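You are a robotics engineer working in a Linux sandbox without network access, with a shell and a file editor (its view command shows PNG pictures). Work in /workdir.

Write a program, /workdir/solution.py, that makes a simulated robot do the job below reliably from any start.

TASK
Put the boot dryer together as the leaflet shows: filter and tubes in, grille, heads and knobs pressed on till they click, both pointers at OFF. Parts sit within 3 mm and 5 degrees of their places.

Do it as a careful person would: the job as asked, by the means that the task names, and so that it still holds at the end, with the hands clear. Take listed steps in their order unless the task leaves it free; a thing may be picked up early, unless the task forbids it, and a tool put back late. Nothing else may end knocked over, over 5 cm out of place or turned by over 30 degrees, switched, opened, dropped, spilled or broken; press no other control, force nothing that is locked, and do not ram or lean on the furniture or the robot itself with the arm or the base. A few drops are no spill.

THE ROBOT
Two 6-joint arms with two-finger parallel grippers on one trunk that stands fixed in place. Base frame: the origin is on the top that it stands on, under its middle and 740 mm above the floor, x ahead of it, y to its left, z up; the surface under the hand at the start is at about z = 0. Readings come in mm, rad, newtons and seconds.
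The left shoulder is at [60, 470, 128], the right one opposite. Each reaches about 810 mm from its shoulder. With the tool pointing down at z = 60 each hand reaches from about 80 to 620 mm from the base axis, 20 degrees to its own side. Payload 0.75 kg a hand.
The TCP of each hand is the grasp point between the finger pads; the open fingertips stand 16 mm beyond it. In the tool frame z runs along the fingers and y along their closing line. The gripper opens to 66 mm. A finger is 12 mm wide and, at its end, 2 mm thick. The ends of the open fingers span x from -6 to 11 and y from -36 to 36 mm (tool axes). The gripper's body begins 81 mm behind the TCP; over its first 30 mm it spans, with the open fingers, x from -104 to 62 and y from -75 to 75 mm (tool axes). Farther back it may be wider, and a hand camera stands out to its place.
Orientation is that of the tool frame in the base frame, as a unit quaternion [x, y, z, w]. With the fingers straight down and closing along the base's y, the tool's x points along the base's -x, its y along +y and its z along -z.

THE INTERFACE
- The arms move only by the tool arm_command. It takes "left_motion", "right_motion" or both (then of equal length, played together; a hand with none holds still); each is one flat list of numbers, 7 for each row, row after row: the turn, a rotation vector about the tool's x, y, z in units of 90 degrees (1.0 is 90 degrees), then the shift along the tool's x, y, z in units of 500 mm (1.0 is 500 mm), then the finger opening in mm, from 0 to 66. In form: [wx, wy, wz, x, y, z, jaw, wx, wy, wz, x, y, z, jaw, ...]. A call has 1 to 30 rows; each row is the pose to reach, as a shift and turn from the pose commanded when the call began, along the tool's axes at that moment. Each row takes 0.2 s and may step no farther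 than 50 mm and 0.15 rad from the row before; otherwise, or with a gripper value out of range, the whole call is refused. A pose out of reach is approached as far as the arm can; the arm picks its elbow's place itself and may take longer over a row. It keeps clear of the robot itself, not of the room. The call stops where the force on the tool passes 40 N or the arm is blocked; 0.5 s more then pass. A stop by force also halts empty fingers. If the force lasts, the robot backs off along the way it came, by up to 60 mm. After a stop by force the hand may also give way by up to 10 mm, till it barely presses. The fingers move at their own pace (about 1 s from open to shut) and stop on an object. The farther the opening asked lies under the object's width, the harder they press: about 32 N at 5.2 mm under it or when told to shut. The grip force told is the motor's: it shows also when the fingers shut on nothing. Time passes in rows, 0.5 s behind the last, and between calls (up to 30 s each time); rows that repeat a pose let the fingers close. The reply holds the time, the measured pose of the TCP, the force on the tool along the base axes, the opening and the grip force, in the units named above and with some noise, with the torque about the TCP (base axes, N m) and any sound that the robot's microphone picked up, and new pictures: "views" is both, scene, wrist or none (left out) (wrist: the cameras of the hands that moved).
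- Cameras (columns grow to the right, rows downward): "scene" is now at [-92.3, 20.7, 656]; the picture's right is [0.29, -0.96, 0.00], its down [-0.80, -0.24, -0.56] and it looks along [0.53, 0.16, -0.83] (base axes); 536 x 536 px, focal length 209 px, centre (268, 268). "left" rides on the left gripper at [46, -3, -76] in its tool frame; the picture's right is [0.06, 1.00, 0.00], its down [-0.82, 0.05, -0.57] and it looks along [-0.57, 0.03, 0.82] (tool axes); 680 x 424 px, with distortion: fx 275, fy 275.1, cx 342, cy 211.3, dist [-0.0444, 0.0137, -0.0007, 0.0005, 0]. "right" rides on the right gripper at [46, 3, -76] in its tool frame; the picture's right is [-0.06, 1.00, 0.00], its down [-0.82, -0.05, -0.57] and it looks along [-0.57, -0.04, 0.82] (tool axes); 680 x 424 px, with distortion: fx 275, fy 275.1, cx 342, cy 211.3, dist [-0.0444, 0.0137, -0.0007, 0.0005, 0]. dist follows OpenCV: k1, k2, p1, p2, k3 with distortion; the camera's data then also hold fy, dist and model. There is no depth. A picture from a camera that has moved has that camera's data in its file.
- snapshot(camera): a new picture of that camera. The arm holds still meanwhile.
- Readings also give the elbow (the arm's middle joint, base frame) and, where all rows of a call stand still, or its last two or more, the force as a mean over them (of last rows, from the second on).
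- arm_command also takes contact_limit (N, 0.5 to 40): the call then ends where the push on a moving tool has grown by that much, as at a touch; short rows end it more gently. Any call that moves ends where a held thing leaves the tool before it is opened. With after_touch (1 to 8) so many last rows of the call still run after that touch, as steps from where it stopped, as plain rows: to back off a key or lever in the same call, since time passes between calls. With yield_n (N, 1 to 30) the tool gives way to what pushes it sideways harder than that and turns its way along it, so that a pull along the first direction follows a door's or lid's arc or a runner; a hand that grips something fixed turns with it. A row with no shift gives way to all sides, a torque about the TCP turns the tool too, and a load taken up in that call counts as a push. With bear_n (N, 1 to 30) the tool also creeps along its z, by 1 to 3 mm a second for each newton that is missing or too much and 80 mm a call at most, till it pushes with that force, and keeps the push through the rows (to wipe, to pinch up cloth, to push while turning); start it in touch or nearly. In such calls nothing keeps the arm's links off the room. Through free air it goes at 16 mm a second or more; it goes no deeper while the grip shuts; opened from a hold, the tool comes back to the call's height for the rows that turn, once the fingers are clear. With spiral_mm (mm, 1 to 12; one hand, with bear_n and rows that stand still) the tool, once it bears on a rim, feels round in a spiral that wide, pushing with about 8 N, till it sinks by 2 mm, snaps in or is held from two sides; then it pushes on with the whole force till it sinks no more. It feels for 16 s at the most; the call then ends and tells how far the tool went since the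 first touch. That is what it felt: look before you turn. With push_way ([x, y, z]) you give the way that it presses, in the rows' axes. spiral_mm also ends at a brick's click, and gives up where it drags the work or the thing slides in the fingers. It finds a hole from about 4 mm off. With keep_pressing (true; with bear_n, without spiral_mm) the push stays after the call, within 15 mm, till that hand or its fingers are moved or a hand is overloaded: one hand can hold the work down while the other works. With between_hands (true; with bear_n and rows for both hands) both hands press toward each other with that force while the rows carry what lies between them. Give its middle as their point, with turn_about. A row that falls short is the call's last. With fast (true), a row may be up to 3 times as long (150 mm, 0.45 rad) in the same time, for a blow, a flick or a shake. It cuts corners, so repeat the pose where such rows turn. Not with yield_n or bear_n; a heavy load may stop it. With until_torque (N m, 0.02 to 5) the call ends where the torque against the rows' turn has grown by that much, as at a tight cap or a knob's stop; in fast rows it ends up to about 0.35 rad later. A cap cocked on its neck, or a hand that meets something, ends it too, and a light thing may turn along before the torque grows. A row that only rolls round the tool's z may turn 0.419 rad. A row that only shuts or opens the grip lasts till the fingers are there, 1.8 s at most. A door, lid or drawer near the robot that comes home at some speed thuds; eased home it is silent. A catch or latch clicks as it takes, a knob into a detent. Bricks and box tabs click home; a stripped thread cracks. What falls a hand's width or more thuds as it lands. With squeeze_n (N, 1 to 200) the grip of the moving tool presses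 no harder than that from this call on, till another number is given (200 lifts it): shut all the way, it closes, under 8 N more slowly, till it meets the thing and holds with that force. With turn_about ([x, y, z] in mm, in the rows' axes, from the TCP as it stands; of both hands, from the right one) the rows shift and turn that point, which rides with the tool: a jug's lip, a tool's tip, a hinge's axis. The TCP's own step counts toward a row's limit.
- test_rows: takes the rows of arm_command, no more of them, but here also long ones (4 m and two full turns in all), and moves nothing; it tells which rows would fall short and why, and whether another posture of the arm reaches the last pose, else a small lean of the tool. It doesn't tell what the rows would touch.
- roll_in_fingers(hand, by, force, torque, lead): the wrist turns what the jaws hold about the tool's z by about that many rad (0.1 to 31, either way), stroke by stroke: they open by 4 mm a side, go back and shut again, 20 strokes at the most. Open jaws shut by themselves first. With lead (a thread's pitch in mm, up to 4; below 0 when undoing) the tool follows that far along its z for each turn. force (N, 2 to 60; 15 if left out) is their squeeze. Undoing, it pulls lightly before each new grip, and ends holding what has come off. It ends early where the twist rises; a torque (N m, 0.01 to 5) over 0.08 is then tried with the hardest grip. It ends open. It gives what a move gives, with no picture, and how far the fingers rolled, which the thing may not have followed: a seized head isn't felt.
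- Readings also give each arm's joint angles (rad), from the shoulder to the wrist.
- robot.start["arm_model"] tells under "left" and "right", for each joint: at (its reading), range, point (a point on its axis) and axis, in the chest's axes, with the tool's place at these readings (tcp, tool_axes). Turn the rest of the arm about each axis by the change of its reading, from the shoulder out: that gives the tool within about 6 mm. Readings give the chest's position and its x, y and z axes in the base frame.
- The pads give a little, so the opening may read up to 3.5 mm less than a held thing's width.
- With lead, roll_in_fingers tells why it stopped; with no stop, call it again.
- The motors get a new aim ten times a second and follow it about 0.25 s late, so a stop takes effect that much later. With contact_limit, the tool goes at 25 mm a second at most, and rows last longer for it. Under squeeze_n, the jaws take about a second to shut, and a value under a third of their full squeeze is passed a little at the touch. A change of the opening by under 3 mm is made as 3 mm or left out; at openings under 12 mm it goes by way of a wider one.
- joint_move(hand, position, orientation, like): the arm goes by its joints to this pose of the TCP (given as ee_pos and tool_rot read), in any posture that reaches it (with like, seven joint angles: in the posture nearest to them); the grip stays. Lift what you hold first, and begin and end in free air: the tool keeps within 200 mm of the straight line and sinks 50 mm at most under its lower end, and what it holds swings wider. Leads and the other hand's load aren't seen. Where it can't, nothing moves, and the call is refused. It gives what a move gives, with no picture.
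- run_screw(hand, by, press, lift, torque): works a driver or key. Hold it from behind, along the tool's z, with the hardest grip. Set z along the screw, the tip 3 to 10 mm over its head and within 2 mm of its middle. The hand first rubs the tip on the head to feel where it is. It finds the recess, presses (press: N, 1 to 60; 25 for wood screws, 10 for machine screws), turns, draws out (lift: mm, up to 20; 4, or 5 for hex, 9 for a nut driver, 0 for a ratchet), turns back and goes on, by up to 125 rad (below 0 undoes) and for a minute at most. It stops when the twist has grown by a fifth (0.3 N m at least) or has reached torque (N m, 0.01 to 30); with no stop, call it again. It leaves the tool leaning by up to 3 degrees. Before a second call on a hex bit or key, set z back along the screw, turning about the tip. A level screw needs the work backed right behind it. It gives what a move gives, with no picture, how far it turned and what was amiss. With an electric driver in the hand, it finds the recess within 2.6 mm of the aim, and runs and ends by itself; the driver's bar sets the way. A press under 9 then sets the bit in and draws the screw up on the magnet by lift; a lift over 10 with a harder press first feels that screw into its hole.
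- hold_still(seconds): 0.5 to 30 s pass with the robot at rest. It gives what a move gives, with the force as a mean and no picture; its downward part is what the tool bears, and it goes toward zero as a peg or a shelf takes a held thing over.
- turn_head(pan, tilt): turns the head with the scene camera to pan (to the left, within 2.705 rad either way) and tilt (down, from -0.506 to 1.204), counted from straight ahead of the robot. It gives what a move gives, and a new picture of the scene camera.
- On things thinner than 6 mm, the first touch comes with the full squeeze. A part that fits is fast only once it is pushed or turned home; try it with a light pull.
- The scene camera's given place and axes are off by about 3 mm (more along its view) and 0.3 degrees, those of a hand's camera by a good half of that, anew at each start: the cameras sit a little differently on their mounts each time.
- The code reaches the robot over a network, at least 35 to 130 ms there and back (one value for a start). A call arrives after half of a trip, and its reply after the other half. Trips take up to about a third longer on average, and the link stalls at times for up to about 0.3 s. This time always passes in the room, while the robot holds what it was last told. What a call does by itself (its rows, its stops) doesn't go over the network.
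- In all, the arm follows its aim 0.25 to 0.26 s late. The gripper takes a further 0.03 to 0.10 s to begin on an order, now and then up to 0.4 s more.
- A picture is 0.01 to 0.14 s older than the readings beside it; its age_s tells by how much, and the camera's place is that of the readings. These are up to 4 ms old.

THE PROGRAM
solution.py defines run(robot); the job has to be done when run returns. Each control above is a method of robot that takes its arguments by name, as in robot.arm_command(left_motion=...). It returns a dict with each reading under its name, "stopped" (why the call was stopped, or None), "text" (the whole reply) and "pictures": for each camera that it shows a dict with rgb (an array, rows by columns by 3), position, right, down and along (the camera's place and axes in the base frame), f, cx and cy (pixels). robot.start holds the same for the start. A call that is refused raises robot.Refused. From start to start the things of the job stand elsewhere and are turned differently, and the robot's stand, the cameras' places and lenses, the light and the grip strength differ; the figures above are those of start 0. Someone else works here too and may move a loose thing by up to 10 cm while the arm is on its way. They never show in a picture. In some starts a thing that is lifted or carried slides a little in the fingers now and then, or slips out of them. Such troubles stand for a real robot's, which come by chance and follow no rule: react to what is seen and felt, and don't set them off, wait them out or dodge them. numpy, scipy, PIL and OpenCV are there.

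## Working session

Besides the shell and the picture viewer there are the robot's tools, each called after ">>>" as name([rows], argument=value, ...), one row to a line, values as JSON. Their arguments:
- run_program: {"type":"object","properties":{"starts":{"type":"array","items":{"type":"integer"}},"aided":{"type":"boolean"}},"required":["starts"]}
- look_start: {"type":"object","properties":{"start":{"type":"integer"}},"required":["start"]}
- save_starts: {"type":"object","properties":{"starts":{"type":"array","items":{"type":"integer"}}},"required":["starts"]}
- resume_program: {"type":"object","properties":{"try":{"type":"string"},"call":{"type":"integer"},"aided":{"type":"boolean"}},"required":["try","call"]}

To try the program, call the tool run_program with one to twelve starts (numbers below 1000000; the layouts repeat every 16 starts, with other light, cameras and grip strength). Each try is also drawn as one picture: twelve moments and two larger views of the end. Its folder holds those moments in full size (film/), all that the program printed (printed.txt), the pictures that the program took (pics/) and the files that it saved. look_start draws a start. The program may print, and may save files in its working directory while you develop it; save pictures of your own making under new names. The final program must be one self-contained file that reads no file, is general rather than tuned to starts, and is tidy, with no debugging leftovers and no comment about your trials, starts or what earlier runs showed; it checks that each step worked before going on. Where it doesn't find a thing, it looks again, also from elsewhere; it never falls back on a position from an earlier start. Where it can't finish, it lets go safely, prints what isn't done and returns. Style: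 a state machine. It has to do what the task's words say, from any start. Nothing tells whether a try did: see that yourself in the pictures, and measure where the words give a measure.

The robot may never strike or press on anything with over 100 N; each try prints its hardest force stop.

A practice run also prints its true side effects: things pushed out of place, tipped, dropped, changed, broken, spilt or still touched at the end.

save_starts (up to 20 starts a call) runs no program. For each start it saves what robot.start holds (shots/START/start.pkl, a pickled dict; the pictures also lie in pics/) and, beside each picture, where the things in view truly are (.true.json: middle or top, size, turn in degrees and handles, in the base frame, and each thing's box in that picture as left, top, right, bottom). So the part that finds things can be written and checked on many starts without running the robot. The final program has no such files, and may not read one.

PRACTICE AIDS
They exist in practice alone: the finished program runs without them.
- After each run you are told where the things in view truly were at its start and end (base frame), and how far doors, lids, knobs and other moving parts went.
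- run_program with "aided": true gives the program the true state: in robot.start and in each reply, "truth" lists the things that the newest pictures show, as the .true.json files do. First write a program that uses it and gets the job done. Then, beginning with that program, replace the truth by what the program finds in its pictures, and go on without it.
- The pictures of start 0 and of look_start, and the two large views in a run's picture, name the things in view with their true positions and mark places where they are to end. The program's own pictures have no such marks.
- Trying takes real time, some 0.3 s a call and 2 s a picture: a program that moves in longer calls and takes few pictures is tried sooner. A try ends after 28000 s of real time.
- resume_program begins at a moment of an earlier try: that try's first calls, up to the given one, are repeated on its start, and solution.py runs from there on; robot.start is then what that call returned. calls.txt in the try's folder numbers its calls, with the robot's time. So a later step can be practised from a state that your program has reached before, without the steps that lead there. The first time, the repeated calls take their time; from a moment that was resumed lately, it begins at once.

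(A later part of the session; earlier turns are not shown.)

```bash
cd /workdir; cat src/f_plan.py src/g_bench.py
```

```text
# ---------------------------------------------------------------- planning

POST = (np.array([0.0, 0.0, 0.0]), np.array([-160.0, 0.0, 640.0]), 42.0)
POST_FOOT = (0, 0, 50, -10, 12)


def hand_balls(gap):
    """Balls (x, y, z, radius) that cover the hand. The camera guides the fingertips, so they need less room."""
    finger = [(x, gap / 2 + y, z, radius) for y, z, radius, xs in (
        (1, 15, -3, (-5, 10)), (4, 2, -1, (-5, 9)), (8, -14, 5, (-7, 9)), (14, -32, 13, (-8, 10)),
        (22, -55, 21, (-4, 4))) for x in xs]
    body = [(x, y, -96, 15) for x in (-50, -18, 15, 47) for y in (-60, -30, 0, 30, 60)]
    body += [(-89, y, -96, 15) for y in (-30, 0, 30)] + [(46, 0, -84, 14)]
    wrist = [(0, 0, -135, 48), (-60, 0, -135, 40), (0, 0, -190, 50)]
    return np.array(finger + [(x, -y, z, radius) for x, y, z, radius in finger] + body + wrist, float)


def part_balls(kind, pose):
    angles = np.arange(8) * math.pi / 4
    heights = np.linspace(3, kind.height - 3, 2 + int(kind.height // 35))
    points = [((kind.radius - 3) * math.cos(a), (kind.radius - 3) * math.sin(a), z) for a in angles for z in heights]
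    return np.c_[apply(pose, points), np.full(len(points), 4.0)]


def box_distance(excess):
    return np.linalg.norm(np.maximum(excess, 0), axis=-1) + np.minimum(excess.max(-1), 0)


def cylinder_distance(points, x, y, radius, bottom, top):
    return box_distance(np.stack([np.hypot(points[..., 0] - x, points[..., 1] - y) - radius,
                                  np.abs(points[..., 2] - (bottom + top) / 2) - (top - bottom) / 2], -1))


def rod_distance(points, start, end, radius):
    axis = end - start
    share = np.clip(((points - start) * axis).sum(-1) / (axis ** 2).sum(-1), 0, 1)
    return np.linalg.norm(points - start - share[..., None] * axis, axis=-1) - radius


def thing_distance(points, thing):
    own = apply(inverse(thing.pose), points)
    if thing.kind is LEAFLET:
        return LEAFLET.distance(own)
    if thing.kind is HOUSING:
        box = box_distance(np.abs(own - (HOUSING.LOW + HOUSING.HIGH) / 2) - (HOUSING.HIGH - HOUSING.LOW) / 2)
        return np.min([box] + [cylinder_distance(own, *solid) for solid in HOUSING.solids + HOUSING.SHAFTS], 0)
    return cylinder_distance(own, 0, 0, thing.kind.radius, 0, thing.kind.height)


def grip_pose(kind, tilt, tips):
    """The tool's pose in a part's frame, leaning toward x, with the fingertips that far above the part's bottom."""
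    overhang = (16 - PAD) * math.cos(tilt) + max(11 * math.sin(tilt), -6 * math.sin(tilt))
    return shift(z=tips + overhang) @ spin(1, math.pi - tilt) @ shift(z=-PAD)


def opening_for(kind):
    return min(OPEN, 2 * kind.radius + 12)


@dataclass
class Grasp:
    """An arm and its tool's pose in the frame of the part to be picked up, or a stack of such poses."""
    arm: Arm
    tool: np.ndarray
    cost: float


class Planner:
    """Finds grasps and routes that keep the arms clear of everything known. It works with true joint angles.

    The hands stay above its floor. Its whim is a random share in the costs, so that a failed grasp isn't repeated.
    """
    ROOM = 5.0
    STANDOFF = 70.0
    TILTS = np.array([10, 20, 0, 30, 37, 44, 50, 57, -12, 65, -25, 75, 90, -40, -55, -70, -90]) * DEG
    BEARINGS = np.arange(30) * 12 * DEG

    def __init__(self, arms, things):
        self.arms, self.things = arms, things
        self.floor = self.whim = 0.0
        self.random = np.random.default_rng(0)

    def clearance(self, arm, q, gap, load=None, between=None, without=(), parked=False):
        """The least room round the arm for each of a stack of joint vectors.

        The load is a set of balls in the tool's frame; the thing named by between may lie between the fingers.
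        """
        elbow, wrist, tool = arm.kinematics.frames(q)
        shoulder, elbow, wrist = arm.kinematics.shoulder, elbow[:, None, :3, 3], wrist[:, None, :3, 3]
        balls = hand_balls(gap) if load is None else np.vstack([hand_balls(gap), load])
        hand = np.einsum("nij,kj->nki", tool[:, :3, :3], balls[:, :3]) + tool[:, None, :3, 3]
        shares = np.linspace(0.2, 1, 6)[:, None]
        points = np.concatenate([hand, shoulder + shares * (elbow - shoulder), wrist + shares * (elbow - wrist)], 1)
        radii = np.r_[balls[:, 3], np.full(12, 42.0)]

        room = np.min([points[..., 2], rod_distance(points, *POST), cylinder_distance(points, *POST_FOOT)], 0)
        for thing in self.things:
            if thing not in without:
                distance = thing_distance(points, thing)
                if thing is between:
                    distance[:, :20] = np.inf
                room = np.minimum(room, distance)
        for other in self.arms:
            if other is not arm:
                joints = other.kinematics.frames(other.rest if parked else other.kinematics.solve(other.pose))
                corners = [other.kinematics.shoulder] + [frame[:3, 3] for frame in joints]
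                for start, end, radius in zip(corners, corners[1:], (55, 55, 110)):
                    room = np.minimum(room, rod_distance(points, start, end, radius))
        own = np.min([cylinder_distance(hand, *shoulder[:2], 112, -10, 14), rod_distance(hand, shoulder, elbow, 45),
                      cylinder_distance(hand, *shoulder[:2], 78, -10, 90), hand[..., 2] - self.floor], 0)
        room[:, :len(balls)] = np.minimum(room[:, :len(balls)], own)
        return (room - radii).min(1)

    def rate(self, arm, tracks, gap, slack=0.0, **options):
        """The cost of each track (a short run of tool poses); infinite where the arm can't follow it freely."""
        q = arm.kinematics.solve(tracks)
        margin = arm.margin(q).min(1)
        good = (margin > -0.015 * slack) & (np.abs(np.diff(q, axis=1)).max((1, 2), initial=0) < 0.9)
        cost = np.full(len(tracks), np.inf)
        if good.any():
            q, margin = q[good], margin[good]
            room = self.clearance(arm, q.reshape(-1, 6), gap, parked=True, **options).reshape(len(q), -1).min(1)
            strain = 4 * np.maximum(0.3 - margin, 0) + 0.5 * np.abs(q[..., 3]).max(1) + 0.1 * np.abs(q[..., 5]).max(1)
            cost[good] = np.where(room > self.ROOM - slack, 30 / np.clip(room, 1, 25) + strain, np.inf)
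        return cost

    def pick_costs(self, arm, part, tools):
        poses = part.pose @ tools
        tracks = np.stack([poses @ shift(z=-self.STANDOFF), poses @ shift(z=-30), poses, moved(poses, (0, 0, 45))], 1)
        level, cost = np.abs(poses[:, 2, 1]) < 0.12, np.full(len(tools), np.inf)
        cost[level] = self.rate(arm, tracks[level], OPEN, between=part)
        return cost

    def place_costs(self, arm, part, goal, tools, slack=0.0):
        poses = moved(goal, part.kind.proud * UP) @ tools
        tracks = np.stack([moved(poses, (0, 0, 65)), moved(poses, (0, 0, 30)), poses, poses @ shift(z=-50)], 1)
        level, cost = np.abs(poses[:, 2, 1]) < 0.2, np.full(len(tools), np.inf)
        cost[level] = self.rate(arm, tracks[level], opening_for(part.kind), slack, without=(part,))
        return cost

    def holds(self, kind, steepest=90.0, by_foot=False):
        """The ways to hold a kind of part, each from all sides."""
        holds, end = [], kind.flip if by_foot else np.eye(4)
        for tilt, arm, tips in itertools.product(self.TILTS[np.abs(self.TILTS) <= steepest * DEG], self.arms, kind.grips):
            tool = grip_pose(kind, tilt, tips)
            foot_unseen = unit(inverse(tool @ arm.mount)[:3, 3])[2] < math.cos(37 * DEG)
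            cost = 1.5 * abs(tilt - 15 * DEG) + 1.5 * (tilt < 0) + 2.5 * foot_unseen + self.random.uniform(0, self.whim)
            holds.append(Grasp(arm, end @ spin(2, self.BEARINGS) @ tool, cost))
        return holds

    def misturn(self, part):
        """What it costs for a part to arrive turned by each of the bearings."""
        return np.abs(wrap(self.BEARINGS)) * 4 + 3 * (self.BEARINGS > 0) if part.aimed else 0 * self.BEARINGS

    def grasp(self, part, goal, holds=None):
        """The best grasp that takes the part to the goal, or None."""
        best = Grasp(None, None, np.inf)
        for hold in self.holds(part.kind, part.kind.steepest) if holds is None else holds:
            cost = hold.cost + (self.pick_costs(hold.arm, part, hold.tool) if hold.cost + 2.4 < best.cost else np.inf)
            if np.min(cost) + 1.2 < best.cost:
                placing = self.place_costs(hold.arm, part, goal, hold.tool)
                cost += [(np.roll(placing, -side) + self.misturn(part)).min() for side in range(len(placing))]
                if cost.min() < best.cost:
                    best = Grasp(hold.arm, hold.tool[cost.argmin()], cost.min())
        return best if best.arm else None

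    def arrival(self, arm, part, goal, tool):
        """The turn about its axis with which the held part is best set down at the goal, or None."""
        turns = spin(2, self.BEARINGS)
        cost = self.place_costs(arm, part, goal, turns @ tool, slack=3.0) + self.misturn(part)
        return turns[cost.argmin()] if cost.min() < np.inf else None

    def rests(self, part):
        """Poses at free spots of the table where the part may be put aside, standing ones first."""
        spots = grid(np.arange(130, 460, 30), np.arange(-330, 340, 30), [20])
        room = np.min([thing_distance(spots, thing) for thing in self.things if thing is not part]
                      + [rod_distance(spots, *POST)]
                      + [cylinder_distance(spots, *arm.kinematics.shoulder[:2], 140, 0, 90) for arm in self.arms], 0)
        worth, chosen = np.minimum(room, 130) - 0.1 * np.linalg.norm(spots - part.pose[:3, 3], axis=1), []
        for index in np.argsort(-worth):
            if room[index] > part.kind.radius + 35 and all(np.linalg.norm(spots[index] - spots[i]) > 85 for i in chosen):
                chosen.append(index)
        standing = [shift(*spots[index, :2]) for index in chosen[:8]]
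        lying = shift(z=part.kind.radius) @ spin(1, math.pi / 2) @ inverse(part.kind.middle)
        return standing + [shift(*spots[index, :2]) @ spin(2, angle) @ lying
                           for index in chosen[:4] if room[index] > part.kind.height / 2 + 30
                           for angle in np.arange(8) * math.pi / 4]

    def relay(self, part, goal=None):
        """A grasp and a rest on the table from which the part can go on to the goal or be stood up; or None."""
        kind, start = part.kind, part.pose
        takes = [hold for hold in self.holds(kind) + self.holds(kind, by_foot=True)
                 if self.pick_costs(hold.arm, part, hold.tool).min() < np.inf]
        gives = [hold for hold in self.holds(kind, kind.steepest)
                 if goal is not None and self.place_costs(hold.arm, part, goal, hold.tool).min() < np.inf]
        for rest in self.rests(part):
            grasp = self.grasp(part, rest, takes)
            if grasp:
                part.pose = rest
                onward = goal is None or self.grasp(part, goal, gives) or (
                    lean(rest) > 1 and not kind.bore and self.grasp(part, shift(*rest[:2, 3]), self.holds(kind)))
                part.pose = start
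                if onward:
                    return grasp, rest
        return None

    def blocked_by(self, part, goal, others):
        """Whether the part could be taken if the others weren't there."""
        everything = list(self.things)
        self.things[:] = [thing for thing in everything if thing not in others]
        free = self.grasp(part, goal) or self.relay(part, goal)
        self.things[:] = everything
        return bool(free)

    def route(self, arm, goal, gap, load=None, without=()):
        """Joint readings that lead to the tool pose with room to spare, or None."""
        start, end = arm.kinematics.solve(arm.pose), arm.kinematics.solve(goal)
        ends = arm.kinematics.forward(np.array([start, end]))[:, :3, 3]
        snug = self.clearance(arm, np.array([start, end]), gap, load, without=without)

        def cost(first, last):
            reach = np.abs(last - first) @ (550, 550, 400, 150, 200, 100)
            q = np.linspace(first, last, 3 + int(reach / 25))
            away = np.linalg.norm(arm.kinematics.forward(q)[:, None, :3, 3] - ends, axis=-1)
            needed = np.minimum((snug - 4 + 0.25 * np.maximum(away - 15, 0)).min(1), 28)
            return reach + 150 if (self.clearance(arm, q, gap, load, without=without) > needed).all() else np.inf

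        if cost(start, end) < np.inf:
            return [arm.calibration.readings_for(arm, goal)]
        exits, entries = [(0.0, start)], [(0.0, end)]
        for attempt in range(8):
            for anchor, found, other in ((start, exits, end), (end, entries, start)):
                for via in self.detours(arm, anchor, other, attempt):
                    found.append((cost(anchor, via), via))
                found[:] = sorted((item for item in found if item[0] < np.inf), key=lambda item: item[0])
            pairs = sorted(((a + b + np.abs(p - r) @ (550, 550, 400, 150, 200, 100), i, j)
                            for i, (a, p) in enumerate(exits) for j, (b, r) in enumerate(entries)))
            tried = pairs[:40] + [pairs[k] for k in np.sort(self.random.choice(len(pairs), min(60, len(pairs)), False))]
            for _, i, j in tried:
                if cost(exits[i][1], entries[j][1]) < np.inf:
                    vias = [exits[i][1]] * (i > 0) + [entries[j][1]] * (j > 0) + [end]
                    return [arm.calibration.readings_for(arm, arm.kinematics.forward(via)) for via in vias]
        return None

    def detours(self, arm, anchor, other, attempt):
        """Postures above the anchor, straight up at first and then scattered."""
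        pose = arm.kinematics.forward(anchor)
        if attempt == 0:
            vias = arm.kinematics.solve(np.array([moved(pose, (0, 0, rise)) for rise in (40, 80, 130, 190, 260)]))
        else:
            vias = anchor + self.random.uniform(0, 0.6, (14, 1)) * (other - anchor)
            vias += self.random.normal((0, -0.3, 0, 0, 0, 0), (0.1, 0.2, 0.25, 0.1, 0.2, 0.1), (14, 6)) \
                * (0.7 + 0.2 * attempt)
        return vias[arm.margin(vias) > 0]


# ---------------------------------------------------------------- what is on the table

@dataclass(eq=False)
class Step:
    """A part to be put in: its seat on its host, and how far above the seat it first meets the host."""
    kind: Kind
    seat: np.ndarray
    entry: float
    below: "Step" = None
    part: Thing = None
    sits: np.ndarray = None


def leaflet_steps():
    deck = HOUSING.DECK
    glove_tubes = [Step(GLOVE_TUBE, shift(x, 3, deck), 22) for x in (-124, 124)]
    boot_tubes = [Step(BOOT_TUBE, shift(x, 43, deck), 22) for x in (-60, 60)]
    return [Step(FILTER, shift(0, -38, deck), 12), Step(GRILLE, shift(0, -38, deck), 22),
            Step(HEAT_KNOB, shift(-68, -48, deck), 15), Step(TIMER_KNOB, shift(68, -48, deck), 15),
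            *glove_tubes, *boot_tubes,
            *[Step(GLOVE_HEAD, shift(z=94.4), 15.6, tube) for tube in glove_tubes],
            *[Step(BOOT_HEAD, shift(z=149.2), 15.8, tube) for tube in boot_tubes]]


def ball_points(balls):
    balls = np.array(balls, float)
    return (balls[:, None, :3] + balls[:, None, 3:] * unit(grid(*[(-1, 0, 1)] * 3))).reshape(-1, 3)


class Bench:
    """What is known of the things on the table, kept up to date from the pictures."""
    SURE, LIKELY = 1.15, 0.95

    def __init__(self, robot, arms, calibration):
        self.robot, self.arms, self.calibration = robot, arms, calibration
        self.steps = leaflet_steps()
        self.missing = [step.kind for step in self.steps]
        self.things = []
        self.dryer = self.leaflet = self.held = None

    @property
    def loose(self):
        placed_already = [self.dryer, self.leaflet, self.held] + [step.part for step in self.steps]
        return [thing for thing in self.things if thing not in placed_already]

    def host(self, step):
        return step.below.part if step.below else self.dryer

    def goal(self, step):
        return self.host(step).pose @ step.seat

    def follow_dryer(self):
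        for step in self.steps:
            if step.part:
                step.part.pose = self.goal(step) @ step.sits

    def lose(self, part):
        self.things.remove(part)
        self.missing.append(part.kind)
        for step in self.steps:
            if step.part is part:
                step.part = None

    def mask_robot(self, view, looking=None):
        pieces = [circle(0, 0, 56, 0)[:, :3], ball_points([(*POST[1] * share, 21) for share in np.linspace(0, 0.85, 8)])]
        for arm in self.arms:
            x, y, _ = shoulder = arm.kinematics.shoulder
            pieces += [np.vstack([circle(x, y, radius, z)[:, :3] for radius, z in ((118, 0), (118, 14), (80, 120))]),
                       grid([x - 250, x - 60], [y - 70, y + 70], [0, 40])]
            elbow, wrist, tool = arm.kinematics.frames(arm.kinematics.solve(arm.pose))
            pieces.append(ball_points([(*shoulder, 50), (*elbow[:3, 3], 90)]))
            if arm is not looking:
                hand = hand_balls(arm.gap)
                hand = np.c_[apply(tool, hand[:, :3]), np.maximum(hand[:, 3], 4) + 8]
                fore = [(*elbow[:3, 3], 55), (*wrist[:3, 3], 55)]
                pieces += [ball_points(balls) for balls in (fore, hand[:10], hand[10:20], hand[20:])]
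        for piece in pieces:
            view.covered |= view.hull(piece)
        return view

    def scene(self):
        return self.mask_robot(View(self.robot.snapshot(camera="scene")["pictures"]["scene"]))

    def dryer_stayed(self, view):
        """False if the picture shows that the dryer isn't where it is thought to be."""
        view.blockers = self.things
        fit = fit_thing(view, self.dryer, spread(3, 3, 0.1, 0.001, 0.001, 0.012))
        return not fit or fit.count < 80 or (fit.matched > 0.55 and np.linalg.norm(fit.twist[:2]) < 7)

    def find_fixtures(self, view):
        """Looks for the dryer and the leaflet where they aren't known or have moved; tells whether both are known."""
        if not self.dryer:
            pose = Finder(view, []).find_dryer(PartSearch.MIDDLE, PartSearch.REACH, np.arange(0, 360, 8) * DEG)
            if pose is None:
                return False
            self.dryer = Thing(HOUSING, pose)
            self.things.append(self.dryer)
            self.calibration.watch("dryer", self.dryer, spread(1, 1, 0.1, 0.001, 0.001, 0.006))
        elif not self.dryer_stayed(view):
            before = self.dryer.pose
            pose = Finder(view, []).find_dryer(before[:2, 3], 160, heading(before) + np.arange(-48, 49, 8) * DEG)
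            if pose is None:
                return False
            self.dryer.pose = pose
            self.calibration.watch("dryer", self.dryer, spread(2.5, 2.5, 0.1, 0.001, 0.001, 0.012))
            self.follow_dryer()
        if not self.leaflet:
            pose = Finder(view, [self.dryer]).find_leaflet(self.dryer.pose[:2, 3], 400)
            if pose is None:
                return False
            self.leaflet = Thing(LEAFLET, pose)
            self.things.append(self.leaflet)
        return True

    def shows(self, view, part):
        """False if the picture shows that the part isn't where it is thought to be."""
        finder = Finder(view, [thing for thing in self.things if thing is not part])
        finder.taken, core = cv2.dilate(finder.taken, None), spine(part.kind, part.pose)
        likeness = view.lookup(cv2.dilate(finder.maps[part.kind.colour], None), view.project(core))
        return (likeness[finder.sharpness(core) > 0] > 0.3).all()

    def review(self, view):
        """Counts the parts that have gone from their places as missing."""
        finder = Finder(view, [self.dryer])
        gone = [step for step in self.steps if step.part and step.kind.bore and finder.vacant(self.goal(step))]
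        gone += [step for step in self.steps if step.part and step.below in gone]
        for part in [step.part for step in gone] + [part for part in self.loose if not self.shows(view, part)]:
            self.lose(part)

    def search(self, views, least):
        """Looks for the missing parts, and again with what has been found out of the way."""
        found = PartSearch(views, self.things).find(self.missing, least) if self.missing else []
        for part in found:
            self.missing.remove(part.kind)
            self.things.append(part)
        if found:
            self.search(views, least)

    def observe(self, arm, view, slot):
        """Corrects the arm's errors and a watched thing's pose by a picture from the hand.

        It tells whether the thing shows in its place, and gives None if too little of that place is in view.
        """
        view.blockers, view.pose = self.things, arm.pose @ arm.mount
        jacobian, expected = self.calibration.expectation(arm, slot)
        fit = fit_thing(view, self.calibration.watched[slot], expected)
        if not fit or fit.count < 40:
            return None
        if fit.matched < 0.5:
            return False
        self.calibration.update(jacobian, expected, fit)
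        view.pose = arm.pose @ arm.mount
        return True
```

```bash
cd /workdir; cat src/c_vision.py src/d_finding.py; cat dev/debug.py; cat dev/tr.sh dev/sum.sh
```

```text
# ---------------------------------------------------------------- pictures

FINGER_OUTLINE = np.array([[10.5, -0.3, 17.5], [10.5, 3, 17.5], [22.5, 28, -39], [25, 28, -46], [25, 90, -46],
                           [-24, 90, -62], [-22, 0.8, -60], [-2, -0.3, 12]])


class View:
    """A picture with its lens. Its pose is the camera's: x to the right, y down, z along the view."""

    def __init__(self, picture):
        self.rgb = cv2.GaussianBlur(np.asarray(picture["rgb"], np.float32), (0, 0), 0.6)
        self.size = np.array(self.rgb.shape[1::-1])
        self.focal = np.array([picture["f"], picture.get("fy", picture["f"])])
        self.centre = np.array([picture["cx"], picture["cy"]])
        self.lens = np.array(picture.get("dist", np.zeros(5)))
        axes = Rotation.from_matrix(np.array([picture["right"], picture["down"], picture["along"]]).T)
        self.pose = make_pose(axes.as_matrix(), picture["position"])
        self.covered = np.zeros(self.rgb.shape[:2], np.uint8)
        self.blockers = []

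    def pixels(self, points):
        """Projects points that are given in the camera's frame."""
        flat = np.clip(points[..., :2] / np.maximum(points[..., 2:], 1.0), -4, 4)
        x, y = flat[..., 0], flat[..., 1]
        k1, k2, p1, p2 = self.lens[:4]
        square = np.minimum(x * x + y * y, 2.5)
        radial = 1 + k1 * square + k2 * square ** 2
        bent = np.stack([x * radial + 2 * p1 * x * y + p2 * (square + 2 * x * x),
                         y * radial + 2 * p2 * x * y + p1 * (square + 2 * y * y)], -1)
        return bent * self.focal + self.centre

    def project(self, points):
        return self.pixels(apply(inverse(self.pose), points))

    def cover_fingers(self, mount, gap):
        for side in (-1, 1):
            outline = (FINGER_OUTLINE + (0, gap / 2, 0)) * (1, side, 1)
            dense = np.vstack([np.linspace(a, b, 8) for a, b in zip(outline, np.roll(outline, -1, 0))])
            cv2.fillPoly(self.covered, [np.round(self.pixels(apply(inverse(mount), dense))).astype(np.int32)], 1)
        self.covered = cv2.dilate(self.covered, np.ones((9, 9), np.uint8))

    def hull(self, points):
        """A mask of the pixels that the convex hull of the points fills."""
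        local = apply(inverse(self.pose), points)
        mask = np.zeros_like(self.covered)
        if (local[:, 2] > 20).sum() > 2:
            cv2.fillConvexPoly(mask, cv2.convexHull(np.round(self.pixels(local[local[:, 2] > 20])).astype(np.int32)), 1)
        return mask

    def lookup(self, image, pixels):
        index = np.clip(np.round(pixels).astype(int), 0, self.size - 1)
        return image[index[..., 1], index[..., 0]]

    def sample(self, image, pixels):
        grid = pixels.reshape(len(pixels), -1, 2).astype(np.float32)
        values = cv2.remap(image, grid[..., 0], grid[..., 1], cv2.INTER_LINEAR, borderMode=cv2.BORDER_REPLICATE)
        return values.reshape(pixels.shape[:-1] + image.shape[2:])

    def shows(self, pixels):
        inside = ((pixels > 3) & (pixels < self.size - 4)).all(-1)
        return inside & (self.lookup(self.covered, pixels) == 0)


def hidden_by(solids, points, eye, growth):
    """Which points lie behind one of the upright cylinders (x, y, radius, bottom, top), seen from the eye."""
    ray = eye - points
    rise = np.where(np.abs(ray[:, 2]) < 1e-6, 1e-6, ray[:, 2])
    run = np.maximum((ray[:, :2] ** 2).sum(1), 1e-9)
    hidden = np.zeros(len(points), bool)
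    for x, y, radius, bottom, top in solids:
        ends = np.sort([(bottom - growth - points[:, 2]) / rise, (top + growth - points[:, 2]) / rise], 0)
        offset = points[:, :2] - (x, y)
        first, last = np.maximum(ends[0], 0), np.minimum(ends[1], 1)
        share = np.clip(-(offset * ray[:, :2]).sum(1) / run, first, np.maximum(first, last))
        hidden |= (first < last) & (np.linalg.norm(offset + share[:, None] * ray[:, :2], axis=1) < radius + growth)
    return hidden


def in_sight(view, thing, points):
    """Which of the points, given in the base frame, no other known thing hides."""
    clear = np.ones(len(points), bool)
    for other in view.blockers:
        if other is not thing:
            local = inverse(other.pose)
            own, eye = apply(local, points), apply(local, view.pose[:3, 3])
            clear &= ~hidden_by(other.kind.solids, own, eye, 1.0)
            if other.kind is HOUSING:
                clear &= ~HOUSING.hides(own, eye)
    return clear


class Outline:
    """The visible edges of a thing at a trial pose, as they fall into a picture."""

    def __init__(self, view, thing, pose):
        local = inverse(view.pose) @ pose
        eye = inverse(local)[:3, 3]
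        edges = thing.kind.edges(eye)
        edges = edges[~hidden_by(thing.kind.solids, edges[:, :3], eye, -0.05)]
        pixels = view.pixels(apply(local, edges[:, :3]))
        edges = edges[view.shows(pixels) & in_sight(view, thing, apply(pose, edges[:, :3]))]
        points = edges[:, :3]
        self.pixels = view.pixels(apply(local, points))

        def flow(directions):
            return (view.pixels(apply(local, points + 0.01 * directions)) - self.pixels) / 0.01

        self.along = unit(flow(edges[:, 3:6]))
        self.normal = self.along[:, ::-1] * (-1, 1)
        self.polarity = np.sign((flow(edges[:, 6:]) * self.normal).sum(1))
        self.flow = np.stack([flow(axis) for axis in np.eye(3)]
                             + [flow(np.cross(axis, points) / 100) * 100 for axis in np.eye(3)], -1)

    def strength(self, steps):
        """How strong an edge of the expected sort each colour step across the outline is."""
        polarity = self.polarity.reshape((-1,) + (1,) * (steps.ndim - 2))
        return np.where(polarity == 0, np.sqrt((steps ** 2).mean(-1)), np.maximum(polarity * steps.mean(-1), 0))

    def profiles(self, view, reach):
        """The edge strength on a short line across each sample, in half pixels."""
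        offsets = np.arange(-reach - 1, reach + 1.1, 0.5)
        line = self.pixels[:, None] + self.normal[:, None] * offsets[:, None]
        colours = sum(view.sample(view.rgb, line + aside * self.along[:, None]) for aside in (-1, 0, 1)) / 3
        strength = self.strength(colours[:, 2:] - colours[:, :-2])
        return offsets[1:-1], strength * view.shows(line[:, 1:-1])


@dataclass
class Fit:
    twist: np.ndarray
    covariance: np.ndarray
    matched: float
    count: int
    score: float


def rough_poses(view, thing, covariance):
    """A few twists within the uncertainty that lay the thing's outline on edges of the picture."""
    outline = Outline(view, thing, thing.pose)
    if len(outline.pixels) < 12:
        return []
    root = np.linalg.cholesky(covariance)
    doubt = np.sqrt(((outline.flow @ root) ** 2).sum((1, 2)).mean())
    starts = [np.zeros(6)]
    if doubt < 2:
        return starts
    smooth = cv2.GaussianBlur(view.rgb, (0, 0), min(2.2, 0.7 + doubt / 8))
    slopes = [cv2.Sobel(smooth, -1, *order) / 8 * (view.covered == 0)[..., None] for order in ((1, 0), (0, 1))]
    random = np.random.default_rng(0)

    def rate(draws):
        pixels = outline.pixels[:, None] + np.einsum("nij,kj->nki", outline.flow, draws @ root.T)
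        steps = sum(view.lookup(slopes[i], pixels) * outline.normal[:, i, None, None] for i in (0, 1))
        strength = outline.strength(steps)
        return (strength / (strength + 2.5)).mean(0) - 0.002 * (draws ** 2).sum(1)

    draws = random.normal(size=(int(min(5000, 400 + 12 * doubt ** 2)), 6)) * 1.4
    rating = rate(draws)
    for _ in range(3):
        best = draws[rating.argmax()]
        for scale in (4, 2):
            near = best + random.normal(size=(120, 6)) * min(0.7, scale / doubt)
            near[0] = best
            best = near[rate(near).argmax()]
        starts.append(root @ best)
        apart = np.abs(outline.flow[::6] @ root @ (draws - best).T).max(1).mean(0)
        rating[apart < 4] = -1
    return starts


def refine_pose(view, thing, covariance, twist):
    prior = inverse(covariance)
    for width in (2.5, 1.2, 0.7):
        outline = Outline(view, thing, thing.pose @ from_twist(twist))
        count = len(outline.pixels)
        if count < 12:
            return None
        offsets, strength = outline.profiles(view, math.ceil(2.5 * width))
        before, middle, after = strength[:, :-2], strength[:, 1:-1], strength[:, 2:]
        peaks = np.where((middle >= before) & (middle > after) & (middle > 1.5), middle / (middle + 5), 0)
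        places = offsets[1:-1] + 0.25 * (before - after) / np.minimum(before - 2 * middle + after, -1e-6)
        jacobian = np.einsum("ni,nij->nj", outline.normal, outline.flow)
        step, rows = np.zeros(6), np.arange(count)
        for _ in range(5):
            misses = np.where(peaks > 0, places, 99) - (jacobian @ step)[:, None]
            support = peaks / (1 + (misses / width) ** 2) ** 2
            chosen = support.argmax(1)
            weight, miss = support[rows, chosen], misses[rows, chosen]
            information = jacobian.T @ (jacobian * weight[:, None])
            step += np.linalg.solve(information + prior, jacobian.T @ (weight * miss) - prior @ (twist + step))
        twist = to_twist(from_twist(twist) @ from_twist(step))
    matched = float(((np.abs(miss) < 0.8) & (peaks[rows, chosen] > 0.3)).mean())
    score = (weight.sum() - 0.5 * twist @ prior @ twist) / (count + 20)
    return Fit(twist, inverse(information + prior), matched, count, score)


def fit_thing(view, thing, covariance):
    """The twist that takes the thing's pose to where the picture shows it, or None if it is out of view."""
    fits = [refine_pose(view, thing, covariance, start) for start in rough_poses(view, thing, covariance)]
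    return max((fit for fit in fits if fit), key=lambda fit: fit.score, default=None)


def right_way_round(view, part):
    """By how many edge samples the picture speaks for the part's ends being as they are thought, and not swapped."""
    view = copy.copy(view)
    view.blockers = [thing for thing in view.blockers if thing is not part]
    fits = [refine_pose(view, Thing(Marked(part.kind), pose), spread(1, 1, 1, 0.01, 0.01, 0.001), np.zeros(6))
            for pose in (part.pose, part.pose @ part.kind.flip)]
    return np.subtract(*[(fit.matched - 0.5) * fit.count if fit else 0.0 for fit in fits])


def pointer_angle(view, knob):
    """The way that the stripe on a knob points, in the knob's frame, or None if it doesn't show."""
    def green(angles, along, across):
        points = np.c_[grid(along, across), np.full(len(along) * len(across), knob.kind.height + 0.4)]
        pixels = view.project(apply(knob.pose, points @ spin(2, -angles)[:, :3, :3]))
        return view.sample(view.rgb, pixels)[..., 1] * (1 if knob.kind.colour == "red" else -1)

    if unit(apply(inverse(knob.pose), view.pose[:3, 3]) - knob.kind.height * UP)[2] < math.sin(18 * DEG):
        return None
    angles, along, across = np.arange(0, 360, 2) * DEG, np.linspace(5.5, 13, 12), np.linspace(-3.5, 3.5, 29)
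    rays = green(angles, along, [-1, 0, 1]).mean(1)
    plain, angle = np.median(rays), angles[rays.argmax()]
    if rays.max() - plain < 20:
        return None
    stripe = green(np.array([angle]), along, across).reshape(len(along), -1) - plain
    weight = np.maximum(stripe - 0.4 * stripe.max(1, keepdims=True), 1e-6)
    return angle + math.atan(np.polyfit(along, weight @ across / weight.sum(1), 1)[0])


# ---------------------------------------------------------------- finding things

def ramp(values, start, end):
    return np.clip((values - start) / (end - start), 0, 1)


def spots_round(centre, reach, step, heights=(0,)):
    """Spots (x, y, z, heading, pitch) within reach of the centre."""
    span = np.arange(-reach, reach + 1, step)
    spots = grid(span, span, heights, [0], [0])
    return spots[np.hypot(*spots.T[:2]) <= reach] + (*centre, 0, 0, 0)


def placed(spots):
    poses = spin(2, spots[:, 3]) @ spin(1, spots[:, 4])
    poses[:, :3, 3] = spots[:, :3]
    return poses


def peaks(rate, spots, steps, count):
    """Up to that many spots that are rated best in their neighbourhoods, with their ratings."""
    if not len(spots):
        return
    ratings = np.concatenate([rate(batch) for batch in np.array_split(spots, 1 + len(spots) // 4000)])
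    nudges = np.unique(grid(*[(-step, 0, step) for step in steps]), axis=0)
    for _ in range(count):
        if ratings.max() < 0.3:
            return
        near = np.hypot(*(spots[:, :2] - spots[ratings.argmax(), :2]).T) < 3 * steps[0]
        best = spots[near][np.argsort(-ratings[near])[:8]]
        ratings[near] = 0
        for scale in (0.6, 0.4, 0.25, 0.12):
            trials = best[:, None] + nudges * scale
            finer = rate(trials.reshape(-1, 5)).reshape(len(best), -1)
            best = trials[np.arange(len(best)), finer.argmax(1)]
        yield best[finer.max(1).argmax()], finer.max()


def spine(kind, poses):
    """Points along a part's axis."""
    return poses[..., None, :3, 3] + poses[..., None, :3, 2] * np.linspace(0.25, 0.7, 3)[:, None] * kind.height


def doubt_about(part, aside, turn):
    """The covariance of a part's pose. One that stands or lies flat can only slide and swing."""
    free = 1.0 if abs(math.sin(2 * lean(part.pose))) > 0.1 else 0.12
    middle = shift(*(part.pose @ part.kind.middle)[:3, 3])
    return carried_over(spread(aside, aside, free * aside, free * turn, free * turn, turn), inverse(part.pose) @ middle)


def support(points, dryer):
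    """The height of what lies under each point: the dryer's deck or the table."""
    own = apply(inverse(dryer.pose), points)[..., :2]
    return np.where(((own > HOUSING.LOW[:2]) & (own < HOUSING.HIGH[:2])).all(-1), HOUSING.DECK, 0.0)


def silhouette(view, thing):
    if thing.kind is LEAFLET:
        return view.hull(apply(thing.pose, LEAFLET.sheet([-215, 215], [-5, 310])))
    return np.max([view.hull(apply(thing.pose, np.vstack([circle(x, y, radius + 1.5, z, 16)[:, :3] for z in heights])))
                   for x, y, radius, *heights in thing.kind.solids], 0)


class Finder:
    """Finds things in a picture by their outlines and by how their colours stand out from the table's."""
    TABLE = grid(np.arange(-50, 560, 12), np.arange(-350, 500, 12), [0])

    def __init__(self, view, known):
        self.view = view
        view.blockers = list(known)
        self.taken = np.max([view.covered] + [silhouette(view, thing) for thing in known], 0)
        self.dryer = next((thing for thing in known if thing.kind is HOUSING), None)
        housing = deck = np.zeros_like(self.taken)
        if self.dryer:
            corners = apply(self.dryer.pose, grid(*zip(HOUSING.LOW - 3, HOUSING.HIGH + 3)))
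            housing, deck = view.hull(corners), view.hull(corners[1::2]) & (self.taken == 0)

        red, green, blue = np.moveaxis(np.log((view.rgb + 8) / (330 - view.rgb)), -1, 0)
        self.over_deck = green - (np.median(green[deck > 0]) if deck.any() else 0)
        tones = np.stack([blue - red, green - (red + blue) / 2, green], -1)
< truncated lines 311-350 >
...k, pixels).mean() < -1.0

    def marks(self, poses, points):
        return self.view.project(np.einsum("nij,kj->nki", poses[:, :3, :3], points) + poses[:, None, :3, 3])

    def rate_dryer(self, poses):
        rim = np.vstack([grid(np.linspace(-140, 140, 7), [-90, 86]), grid([-160, 160], np.linspace(-70, 70, 4))])
        out = np.sign(rim) * (np.abs(rim) > (150, 80))
        deck = self.share("grey", self.marks(poses, np.c_[rim - 8 * out, np.full(len(rim), 66)]), 0.6)
        beyond = np.minimum(*[self.share("grey", self.marks(poses, np.c_[rim + 8 * out, np.full(len(rim), z)])[..., None, :], 0.3)
                              for z in (0, 66)])
        plain = self.marks(poses, np.array([(x, y, 66) for x in (-110, 110) for y in (-70, 60)]))
        sockets = [self.darkness(self.marks(poses, circle(x, y, inner - 8, top - 4, 4)[:, :3]), plain)
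                   for x, y, _, inner, top in HOUSING.COLLARS[:4]]
        return 0.7 * (deck - beyond.mean(1)) + 0.3 * np.mean(sockets, 0)

    def rate_leaflet(self, poses):
        inner, outer = ([LEAFLET.sheet([-210 - by, 210 + by], np.linspace(20, 290, 8)),
                         LEAFLET.sheet(np.linspace(-190, 190, 8), [-by, 306 + by])] for by in (-7, 7))
        inner, outer = self.marks(poses, np.vstack(inner)), self.marks(poses, np.vstack(outer))
        panel = self.darkness(self.marks(poses, LEAFLET.sheet([45, 105, 165], [50, 75])),
                              self.marks(poses, LEAFLET.sheet([-170, -20, 195], [50, 75])))
        facing = ((self.view.pose[:3, 3] - poses[:, :3, 3]) * poses[:, :3, 1]).sum(1) < 0
        return facing * (0.4 * self.share("paper", inner, 0.7) - 0.2 * self.share("paper", outer, 0.4)
                         + 0.5 * self.contrast(inner, outer).mean(1) + 0.2 * panel)

    def rate_part(self, kind, poses):
        view, axis = self.view, poses[:, None, :3, 2]
        sight = view.pose[:3, 3] - (poses[:, None, :3, 3] + axis * kind.height / 2)
        margin = np.maximum(1.5 * np.linalg.norm(sight, axis=-1, keepdims=True) / view.focal[0], 2.5)
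        sight = unit(sight)
        across = unit(np.cross(axis, sight) + 1e-6 * poses[:, None, :3, 0])
        along, steep = np.cross(sight, across), (axis * sight).sum(-1, keepdims=True)
        arc = np.linspace(0, math.pi, 7)[1:-1]
        sides = np.linspace(0.12, 0.88, 2 + int(kind.height // 20)) * kind.height
        angles = np.r_[arc, -arc, 0 * sides, 0 * sides + math.pi][:, None]
        heights = np.r_[0 * arc + kind.height, 0 * arc, sides, sides][:, None]
        radii = np.interp(heights, *np.array(kind.profile).T[::-1])
        middle = poses[:, None, :3, 3] + axis * heights
        rim = middle + radii * (np.cos(angles) * across + np.sin(angles) * np.abs(steep) * along)
        out = unit(np.cos(angles) * np.maximum(np.abs(steep), 0.3) * across + np.sin(angles) * along)
        inner, outer = view.project(rim - margin * out), view.project(rim + margin * out)
        core = view.project(poses[:, None, :3, 3] + axis * sides[:, None])
        fill = self.share(kind.colour, np.concatenate([inner, core], 1), 0.5)
        rating = fill * (0.6 + 0.5 * self.contrast(inner, outer).mean(1)) - 0.4 * self.share(kind.colour, outer, 0.2)
        if kind.bore:
            mouth = self.darkness(self.marks(poses, circle(0, 0, 2, kind.height, 3)[:, :3]), core)
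            rating += np.where(axis[:, 0, 2] > 0.5, 0.3 * (mouth - 0.7), 0)
        return rating

    def sharpness(self, points):
        """The pixels to a millimetre with which each point shows; none where it is hidden."""
        view, eye, local = self.view, self.view.pose[:3, 3], inverse(self.dryer.pose)
        pixels = view.project(points)
        free = view.shows(pixels) & (view.lookup(self.taken, pixels) == 0)
        free[free] = ~HOUSING.hides(apply(local, points[free]), apply(local, eye))
        return free * view.focal[0] / np.linalg.norm(points - eye, axis=-1)

    def best_pose(self, rate, places, headings, least):
        spots = (places[:, None] + np.outer(headings, (0, 0, 0, 1, 0))).reshape(-1, 5)
        spot, rating = max(peaks(lambda spots: rate(placed(spots)), spots, (16, 16, 0, 8 * DEG, 0), 6),
                           key=lambda peak: peak[1], default=(None, 0))
        return placed(spot[None])[0] if rating > least else None

    def find_dryer(self, centre, reach, headings):
        """The dryer's pose, or None."""
        places = spots_round(centre, reach, 16)
        grey = self.share("grey", self.view.project(places[:, None, :3] + HOUSING.DECK * UP), 0) > 0.3
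        pose = self.best_pose(self.rate_dryer, places[grey], headings, 0.4)
        if pose is not None:
            fit = fit_thing(self.view, Thing(HOUSING, pose), spread(5, 5, 0.1, 0.001, 0.001, 0.025))
            if fit and fit.matched > 0.55:
                return pose @ from_twist(fit.twist)
        return None

    def find_leaflet(self, centre, reach):
        """The leaflet's pose, or None."""
        return self.best_pose(self.rate_leaflet, spots_round(centre, reach, 16), np.arange(0, 360, 8) * DEG, 0.68)


class PartSearch:
    """Finds parts that stand or lie on the table or the deck. Several pictures also show parts that lean."""
    MIDDLE, REACH = (200, 0), 620

    def __init__(self, views, known):
        self.finders, self.known = [Finder(view, known) for view in views], known

    def room(self, points):
        return np.min([thing_distance(points, thing) for thing in self.known], 0)

    def unlikely(self, part):
        """A handicap for a part that is on its head, reaches into something, or leans without a thing to lean on."""
        skin = apply(part.pose, np.vstack([circle(0, 0, part.kind.radius, z, 24)[:, :3]
                                           for z in np.linspace(0, part.kind.height, 3 + int(part.kind.height // 8))]))
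        room, leans = self.room(skin).min(), abs(math.sin(2 * lean(part.pose))) > 0.1
        return (0.15 * ramp(lean(part.pose), 100 * DEG, 150 * DEG) + 0.5 * ramp(skin[:, 2].min(), -4, -12)
                + leans * 0.5 * (ramp(room, 5, 15) + ramp(room, -9, -18)))

    def pooled(self, points, value):
        """For each row of points, the mean of value(finder, rows) over the pictures, by how sharply they show it."""
        total, weights = np.zeros(len(points)), np.full(len(points), 1e-6)
        for finder in self.finders:
            weight = finder.sharpness(points).mean(1)
            rows = np.flatnonzero(weight)
            if len(rows):
                total[rows] += weight[rows] * value(finder, rows)
                weights += weight
        return total / weights

    def rate(self, kind, poses):
        return self.pooled(spine(kind, poses), lambda finder, rows: finder.rate_part(kind, poses[rows]))

    def edge_score(self, part):
        def score(finder, _):
            fit = refine_pose(finder.view, part, doubt_about(part, 2, 0.02), np.zeros(6))
            return fit.score if fit else 0

        return self.pooled(spine(part.kind, part.pose[None]), score)[0]

    def postures(self, kind):
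        """For each way to rest: places of the part's middle, its turns (heading, pitch), search steps and a handicap."""
        places = spots_round(self.MIDDLE, self.REACH, 7)
        places[:, 2] = support(places[:, :3], self.finders[0].dryer)
        yield places + (0, 0, kind.height / 2, 0, 0), grid([0], [0]), (7, 7, 0, 0, 0), 0.0
        yield places + (0, 0, kind.radius, 0, 0), grid(np.arange(0, 180, 12), [90]), (7, 7, 0, 12 * DEG, 0), 0.05
        if len(self.finders) > 1:
            places = spots_round(self.MIDDLE, self.REACH, 12, np.arange(kind.radius, 150, 12))
            room = self.room(places[:, :3])
            places = places[(room > kind.radius / 3) & (room < math.hypot(kind.radius, kind.height / 2) + 4)]
            yield places, grid(np.arange(0, 360, 30), (30, 55, 78)), (10, 10, 10, 25 * DEG, 20 * DEG), 0.12

    def proposals(self, kind):
        """Parts of a kind that may be there by their colour, each with the score of its edges."""
        def poses(spots):
            return placed(spots) @ inverse(kind.middle)

        for places, turns, steps, handicap in self.postures(kind):
            middles = places[:, None, :3]
            likeness = self.pooled(middles, lambda finder, rows: finder.share(
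                kind.colour, finder.view.project(middles[rows]), 0))
            places = places[likeness > (0.6 if steps[2] else 0.3)]
            spots = (places[:, None] + np.c_[np.zeros((len(turns), 3)), turns * DEG]).reshape(-1, 5)
            for spot, _ in peaks(lambda spots: self.rate(kind, poses(spots)), spots, steps, 5):
                for pose in poses(spot[None]) @ np.array([np.eye(4), kind.flip]):
                    part = Thing(kind, pose)
                    yield part, self.edge_score(part) - handicap - self.unlikely(part)

    def find(self, kinds, least):
        """Those of the wanted parts that show well enough, the best match first."""
        wanted, found = list(kinds), []
        trials = [trial for kind in dict.fromkeys(kinds) for trial in self.proposals(kind)]
        while trials:
            ratings = [edges + self.rate(part.kind, part.pose[None])[0] for part, edges in trials]
            if max(ratings) < least:
                break
            part = trials[np.argmax(ratings)][0]
            part.rating = max(ratings)
            found.append(part)
            wanted.remove(part.kind)
            for finder in self.finders:
                finder.claim(part)
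            trials = [trial for trial in trials if trial[0].kind in wanted]
        return found



# ================= development wrapper =================
import pickle as _pk, os as _os, time as _time
np.set_printoptions(precision=1, suppress=True, linewidth=200)
_LOG = open('trace.txt', 'w') if __name__ != 'solution' or not _os.path.exists('dev') else None
_print = print
def log(*a): _print(*a, file=_LOG, flush=True)
def print(*a): log('!!', *a); _print(f'#{_R.n}', *a)
class _Rec:
    def __init__(s, robot):
        s._r = robot; s.start = robot.start; s.Refused = robot.Refused; s.log = [('start', {}, s._strip(robot.start))]; s.n = 0; s.truth = robot.start.get('truth'); s.clock = 0
    def _strip(s, r):
        r = dict(r)
        if 'pictures' in r: r['pictures'] = {c: {k: (v if k != 'rgb' else int(np.asarray(v)[::7, ::7].astype(int).sum())) for k, v in p.items()} for c, p in r['pictures'].items()}
        return r
    def __getattr__(s, name):
        def call(**kw):
            r = getattr(s._r, name)(**kw); s.n += 1; s.log.append((name, kw, s._strip(r)))
            s.truth = r.get('truth', s.truth); s.clock = r.get('clock', s.clock)
            if name != 'snapshot':
                extra = [l for l in r['text'].split('\n') if not l.startswith(('clock', 'left_', 'right_', 'chest', 'head pan', 'left joints allow', 'right joints allow'))]
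                if extra or r['stopped']: log(f'   #{s.n} t={s.clock} {name}', {k: v for k, v in kw.items() if 'motion' not in k}, '|', ' / '.join(extra)[:300])
            return r
        return call
_R = None
_fit_thing = fit_thing
def fit_thing(view, thing, covariance):
    f = _fit_thing(view, thing, covariance)
    if f: log(f'   #{_R.n} fit{"" if view.size[0] == 680 else "-scene"} {thing.kind.name}: m={f.matched:.2f} n={f.count} s={f.score:.2f} d={f.twist[:3]} {np.degrees(f.twist[3:])}')
    else: log(f'   #{_R.n} fit {thing.kind.name}: none')
    _R.fits.append((_R.n, thing.kind.name, thing.pose.copy(), covariance, view.pose.copy(), [(o.kind.name, o.pose.copy()) for o in view.blockers if o is not thing], f and dict(vars(f))))
    return f
def _tr(p):
    c = apply(p.pose, (0, 0, p.kind.height / 2)); T = [o for o in (_R.truth or []) if o['name'] == p.kind.name]
    if not T: return ''
    o = min(T, key=lambda o: np.linalg.norm(o['centre'] - c)); return f" truth {o['centre']} yaw {o['yaw']} tilt {o['tilt']}"
def _desc(p): return f"{p.kind.name}@{apply(p.pose, (0, 0, p.kind.height / 2))} lean {lean(p.pose) / DEG:.0f} yaw {heading(p.pose) / DEG:.1f}"
def _wrap(cls, name, after=None, before=None):
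    f = getattr(cls, name)
    def g(self, *a, **k):
        if before: before(self, *a, **k)
        r = f(self, *a, **k)
        if after: after(self, r, *a, **k)
        return r
    g.__name__ = name; setattr(cls, name, g)
def _state(name):
    def before(j):
        log(f'#{_R.n} t={_R.clock} cpu={_time.process_time():.0f} {name.upper()}' + (f' {j.arm.side} {_desc(j.part)} tilt {180 - lean(j.tool) / DEG:.0f} aside={j.aside is not None}' if name == 'approach' else ''))
        _R.states.append((_R.n, name, [(t.kind.name, t.pose.copy()) for t in j.bench.things]))
    _wrap(Job, name, before=before)
for _n in 'stow survey calibrate search choose inspect approach take lift carry align press twist verify tamp put_aside follow_slip recover give_up'.split(): _state(_n)
_wrap(PartSearch, 'find', lambda s, r, kinds, least: log(f'   #{_R.n} search', [k.name for k in kinds] if len(kinds) < 5 else len(kinds), least, *[f'\n      {_desc(p)} r={p.rating:.2f}{_tr(p)}' for p in r]))
_wrap(Bench, 'lose', lambda s, r, p: log('   lost', _desc(p)))
_wrap(Arm, 'settle', lambda s, r, pose, point, *a, **k: log('   settled', apply(s.pose, point) - apply(pose, point), np.degrees(to_twist(s.pose @ inverse(pose))[3:]), f'#{_R.n}'))
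_wrap(Arm, 'push', lambda s, r, pose, trail, force: log(f'   #{_R.n} push {force:.0f} h={s.pose[2, 3] - _J.over(0)[2, 3]:.1f} off', apply(s.pose, _J.grip[:3, 3])[:2] - apply(pose, _J.grip[:3, 3])[:2], 'F', s.force, 'gap', s.gap))
_wrap(Job, 'look_in_hand', lambda j, r: log('   pads in part', apply(inverse(j.grip), PAD * UP), 'gap', j.arm.gap, _desc(j.part), _tr(j.part)))
_wrap(Job, 'verify', lambda j, r: log('   RESULT', _desc(j.part), 'rel', (inverse(j.bench.goal(j.step)) @ j.part.pose)[:3, 3], r.__name__, f'turn {heading(inverse(j.bench.goal(j.step)) @ j.part.pose) / DEG:.1f}', _tr(j.part)))
def run(robot):
    global _R, _J
    _R = _Rec(robot); _R.fits = []; _R.states = []
    try: _J = Job(_R); _J.run()
    except Exception:
        import traceback; log(traceback.format_exc()); raise
    finally: _pk.dump((_R.log, _R.fits), open('log.pkl', 'wb')); _pk.dump(_R.states, open('states.pkl', 'wb')); _print(f'calls {_R.n} cpu {_time.process_time():.0f}')
#!/bin/bash
# tr.sh RUN FROM TO [pattern] : trace lines between calls
awk -v a=$2 -v b=$3 '{ if (match($0, /#[0-9]+/)) n = substr($0, RSTART + 1, RLENGTH - 1) + 0; if (n >= a && n <= b) print }' /workdir/runs/$1*/trace.txt | grep -v "settled\|CALIBRATE\|fit-scene\|SURVEY\|CHOOSE" | grep -E "${4:-.}" | sed 's/ t=[0-9.]* cpu=[0-9]*//; s/  */ /g' | cut -c1-${W:-190}
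#!/bin/bash
# sum.sh RUNPREFIX : short summary per start
for d in /workdir/runs/$1*; do echo "== $(basename $d)"; grep "!!\|lost\|TAMP\|TWIST\|SEARCH\|PUT_ASIDE\|Traceback\|Error\|stopped\|thud\|heard: [^s]" $d/trace.txt | cut -c1-${2:-150} | head -${3:-14}; done
```

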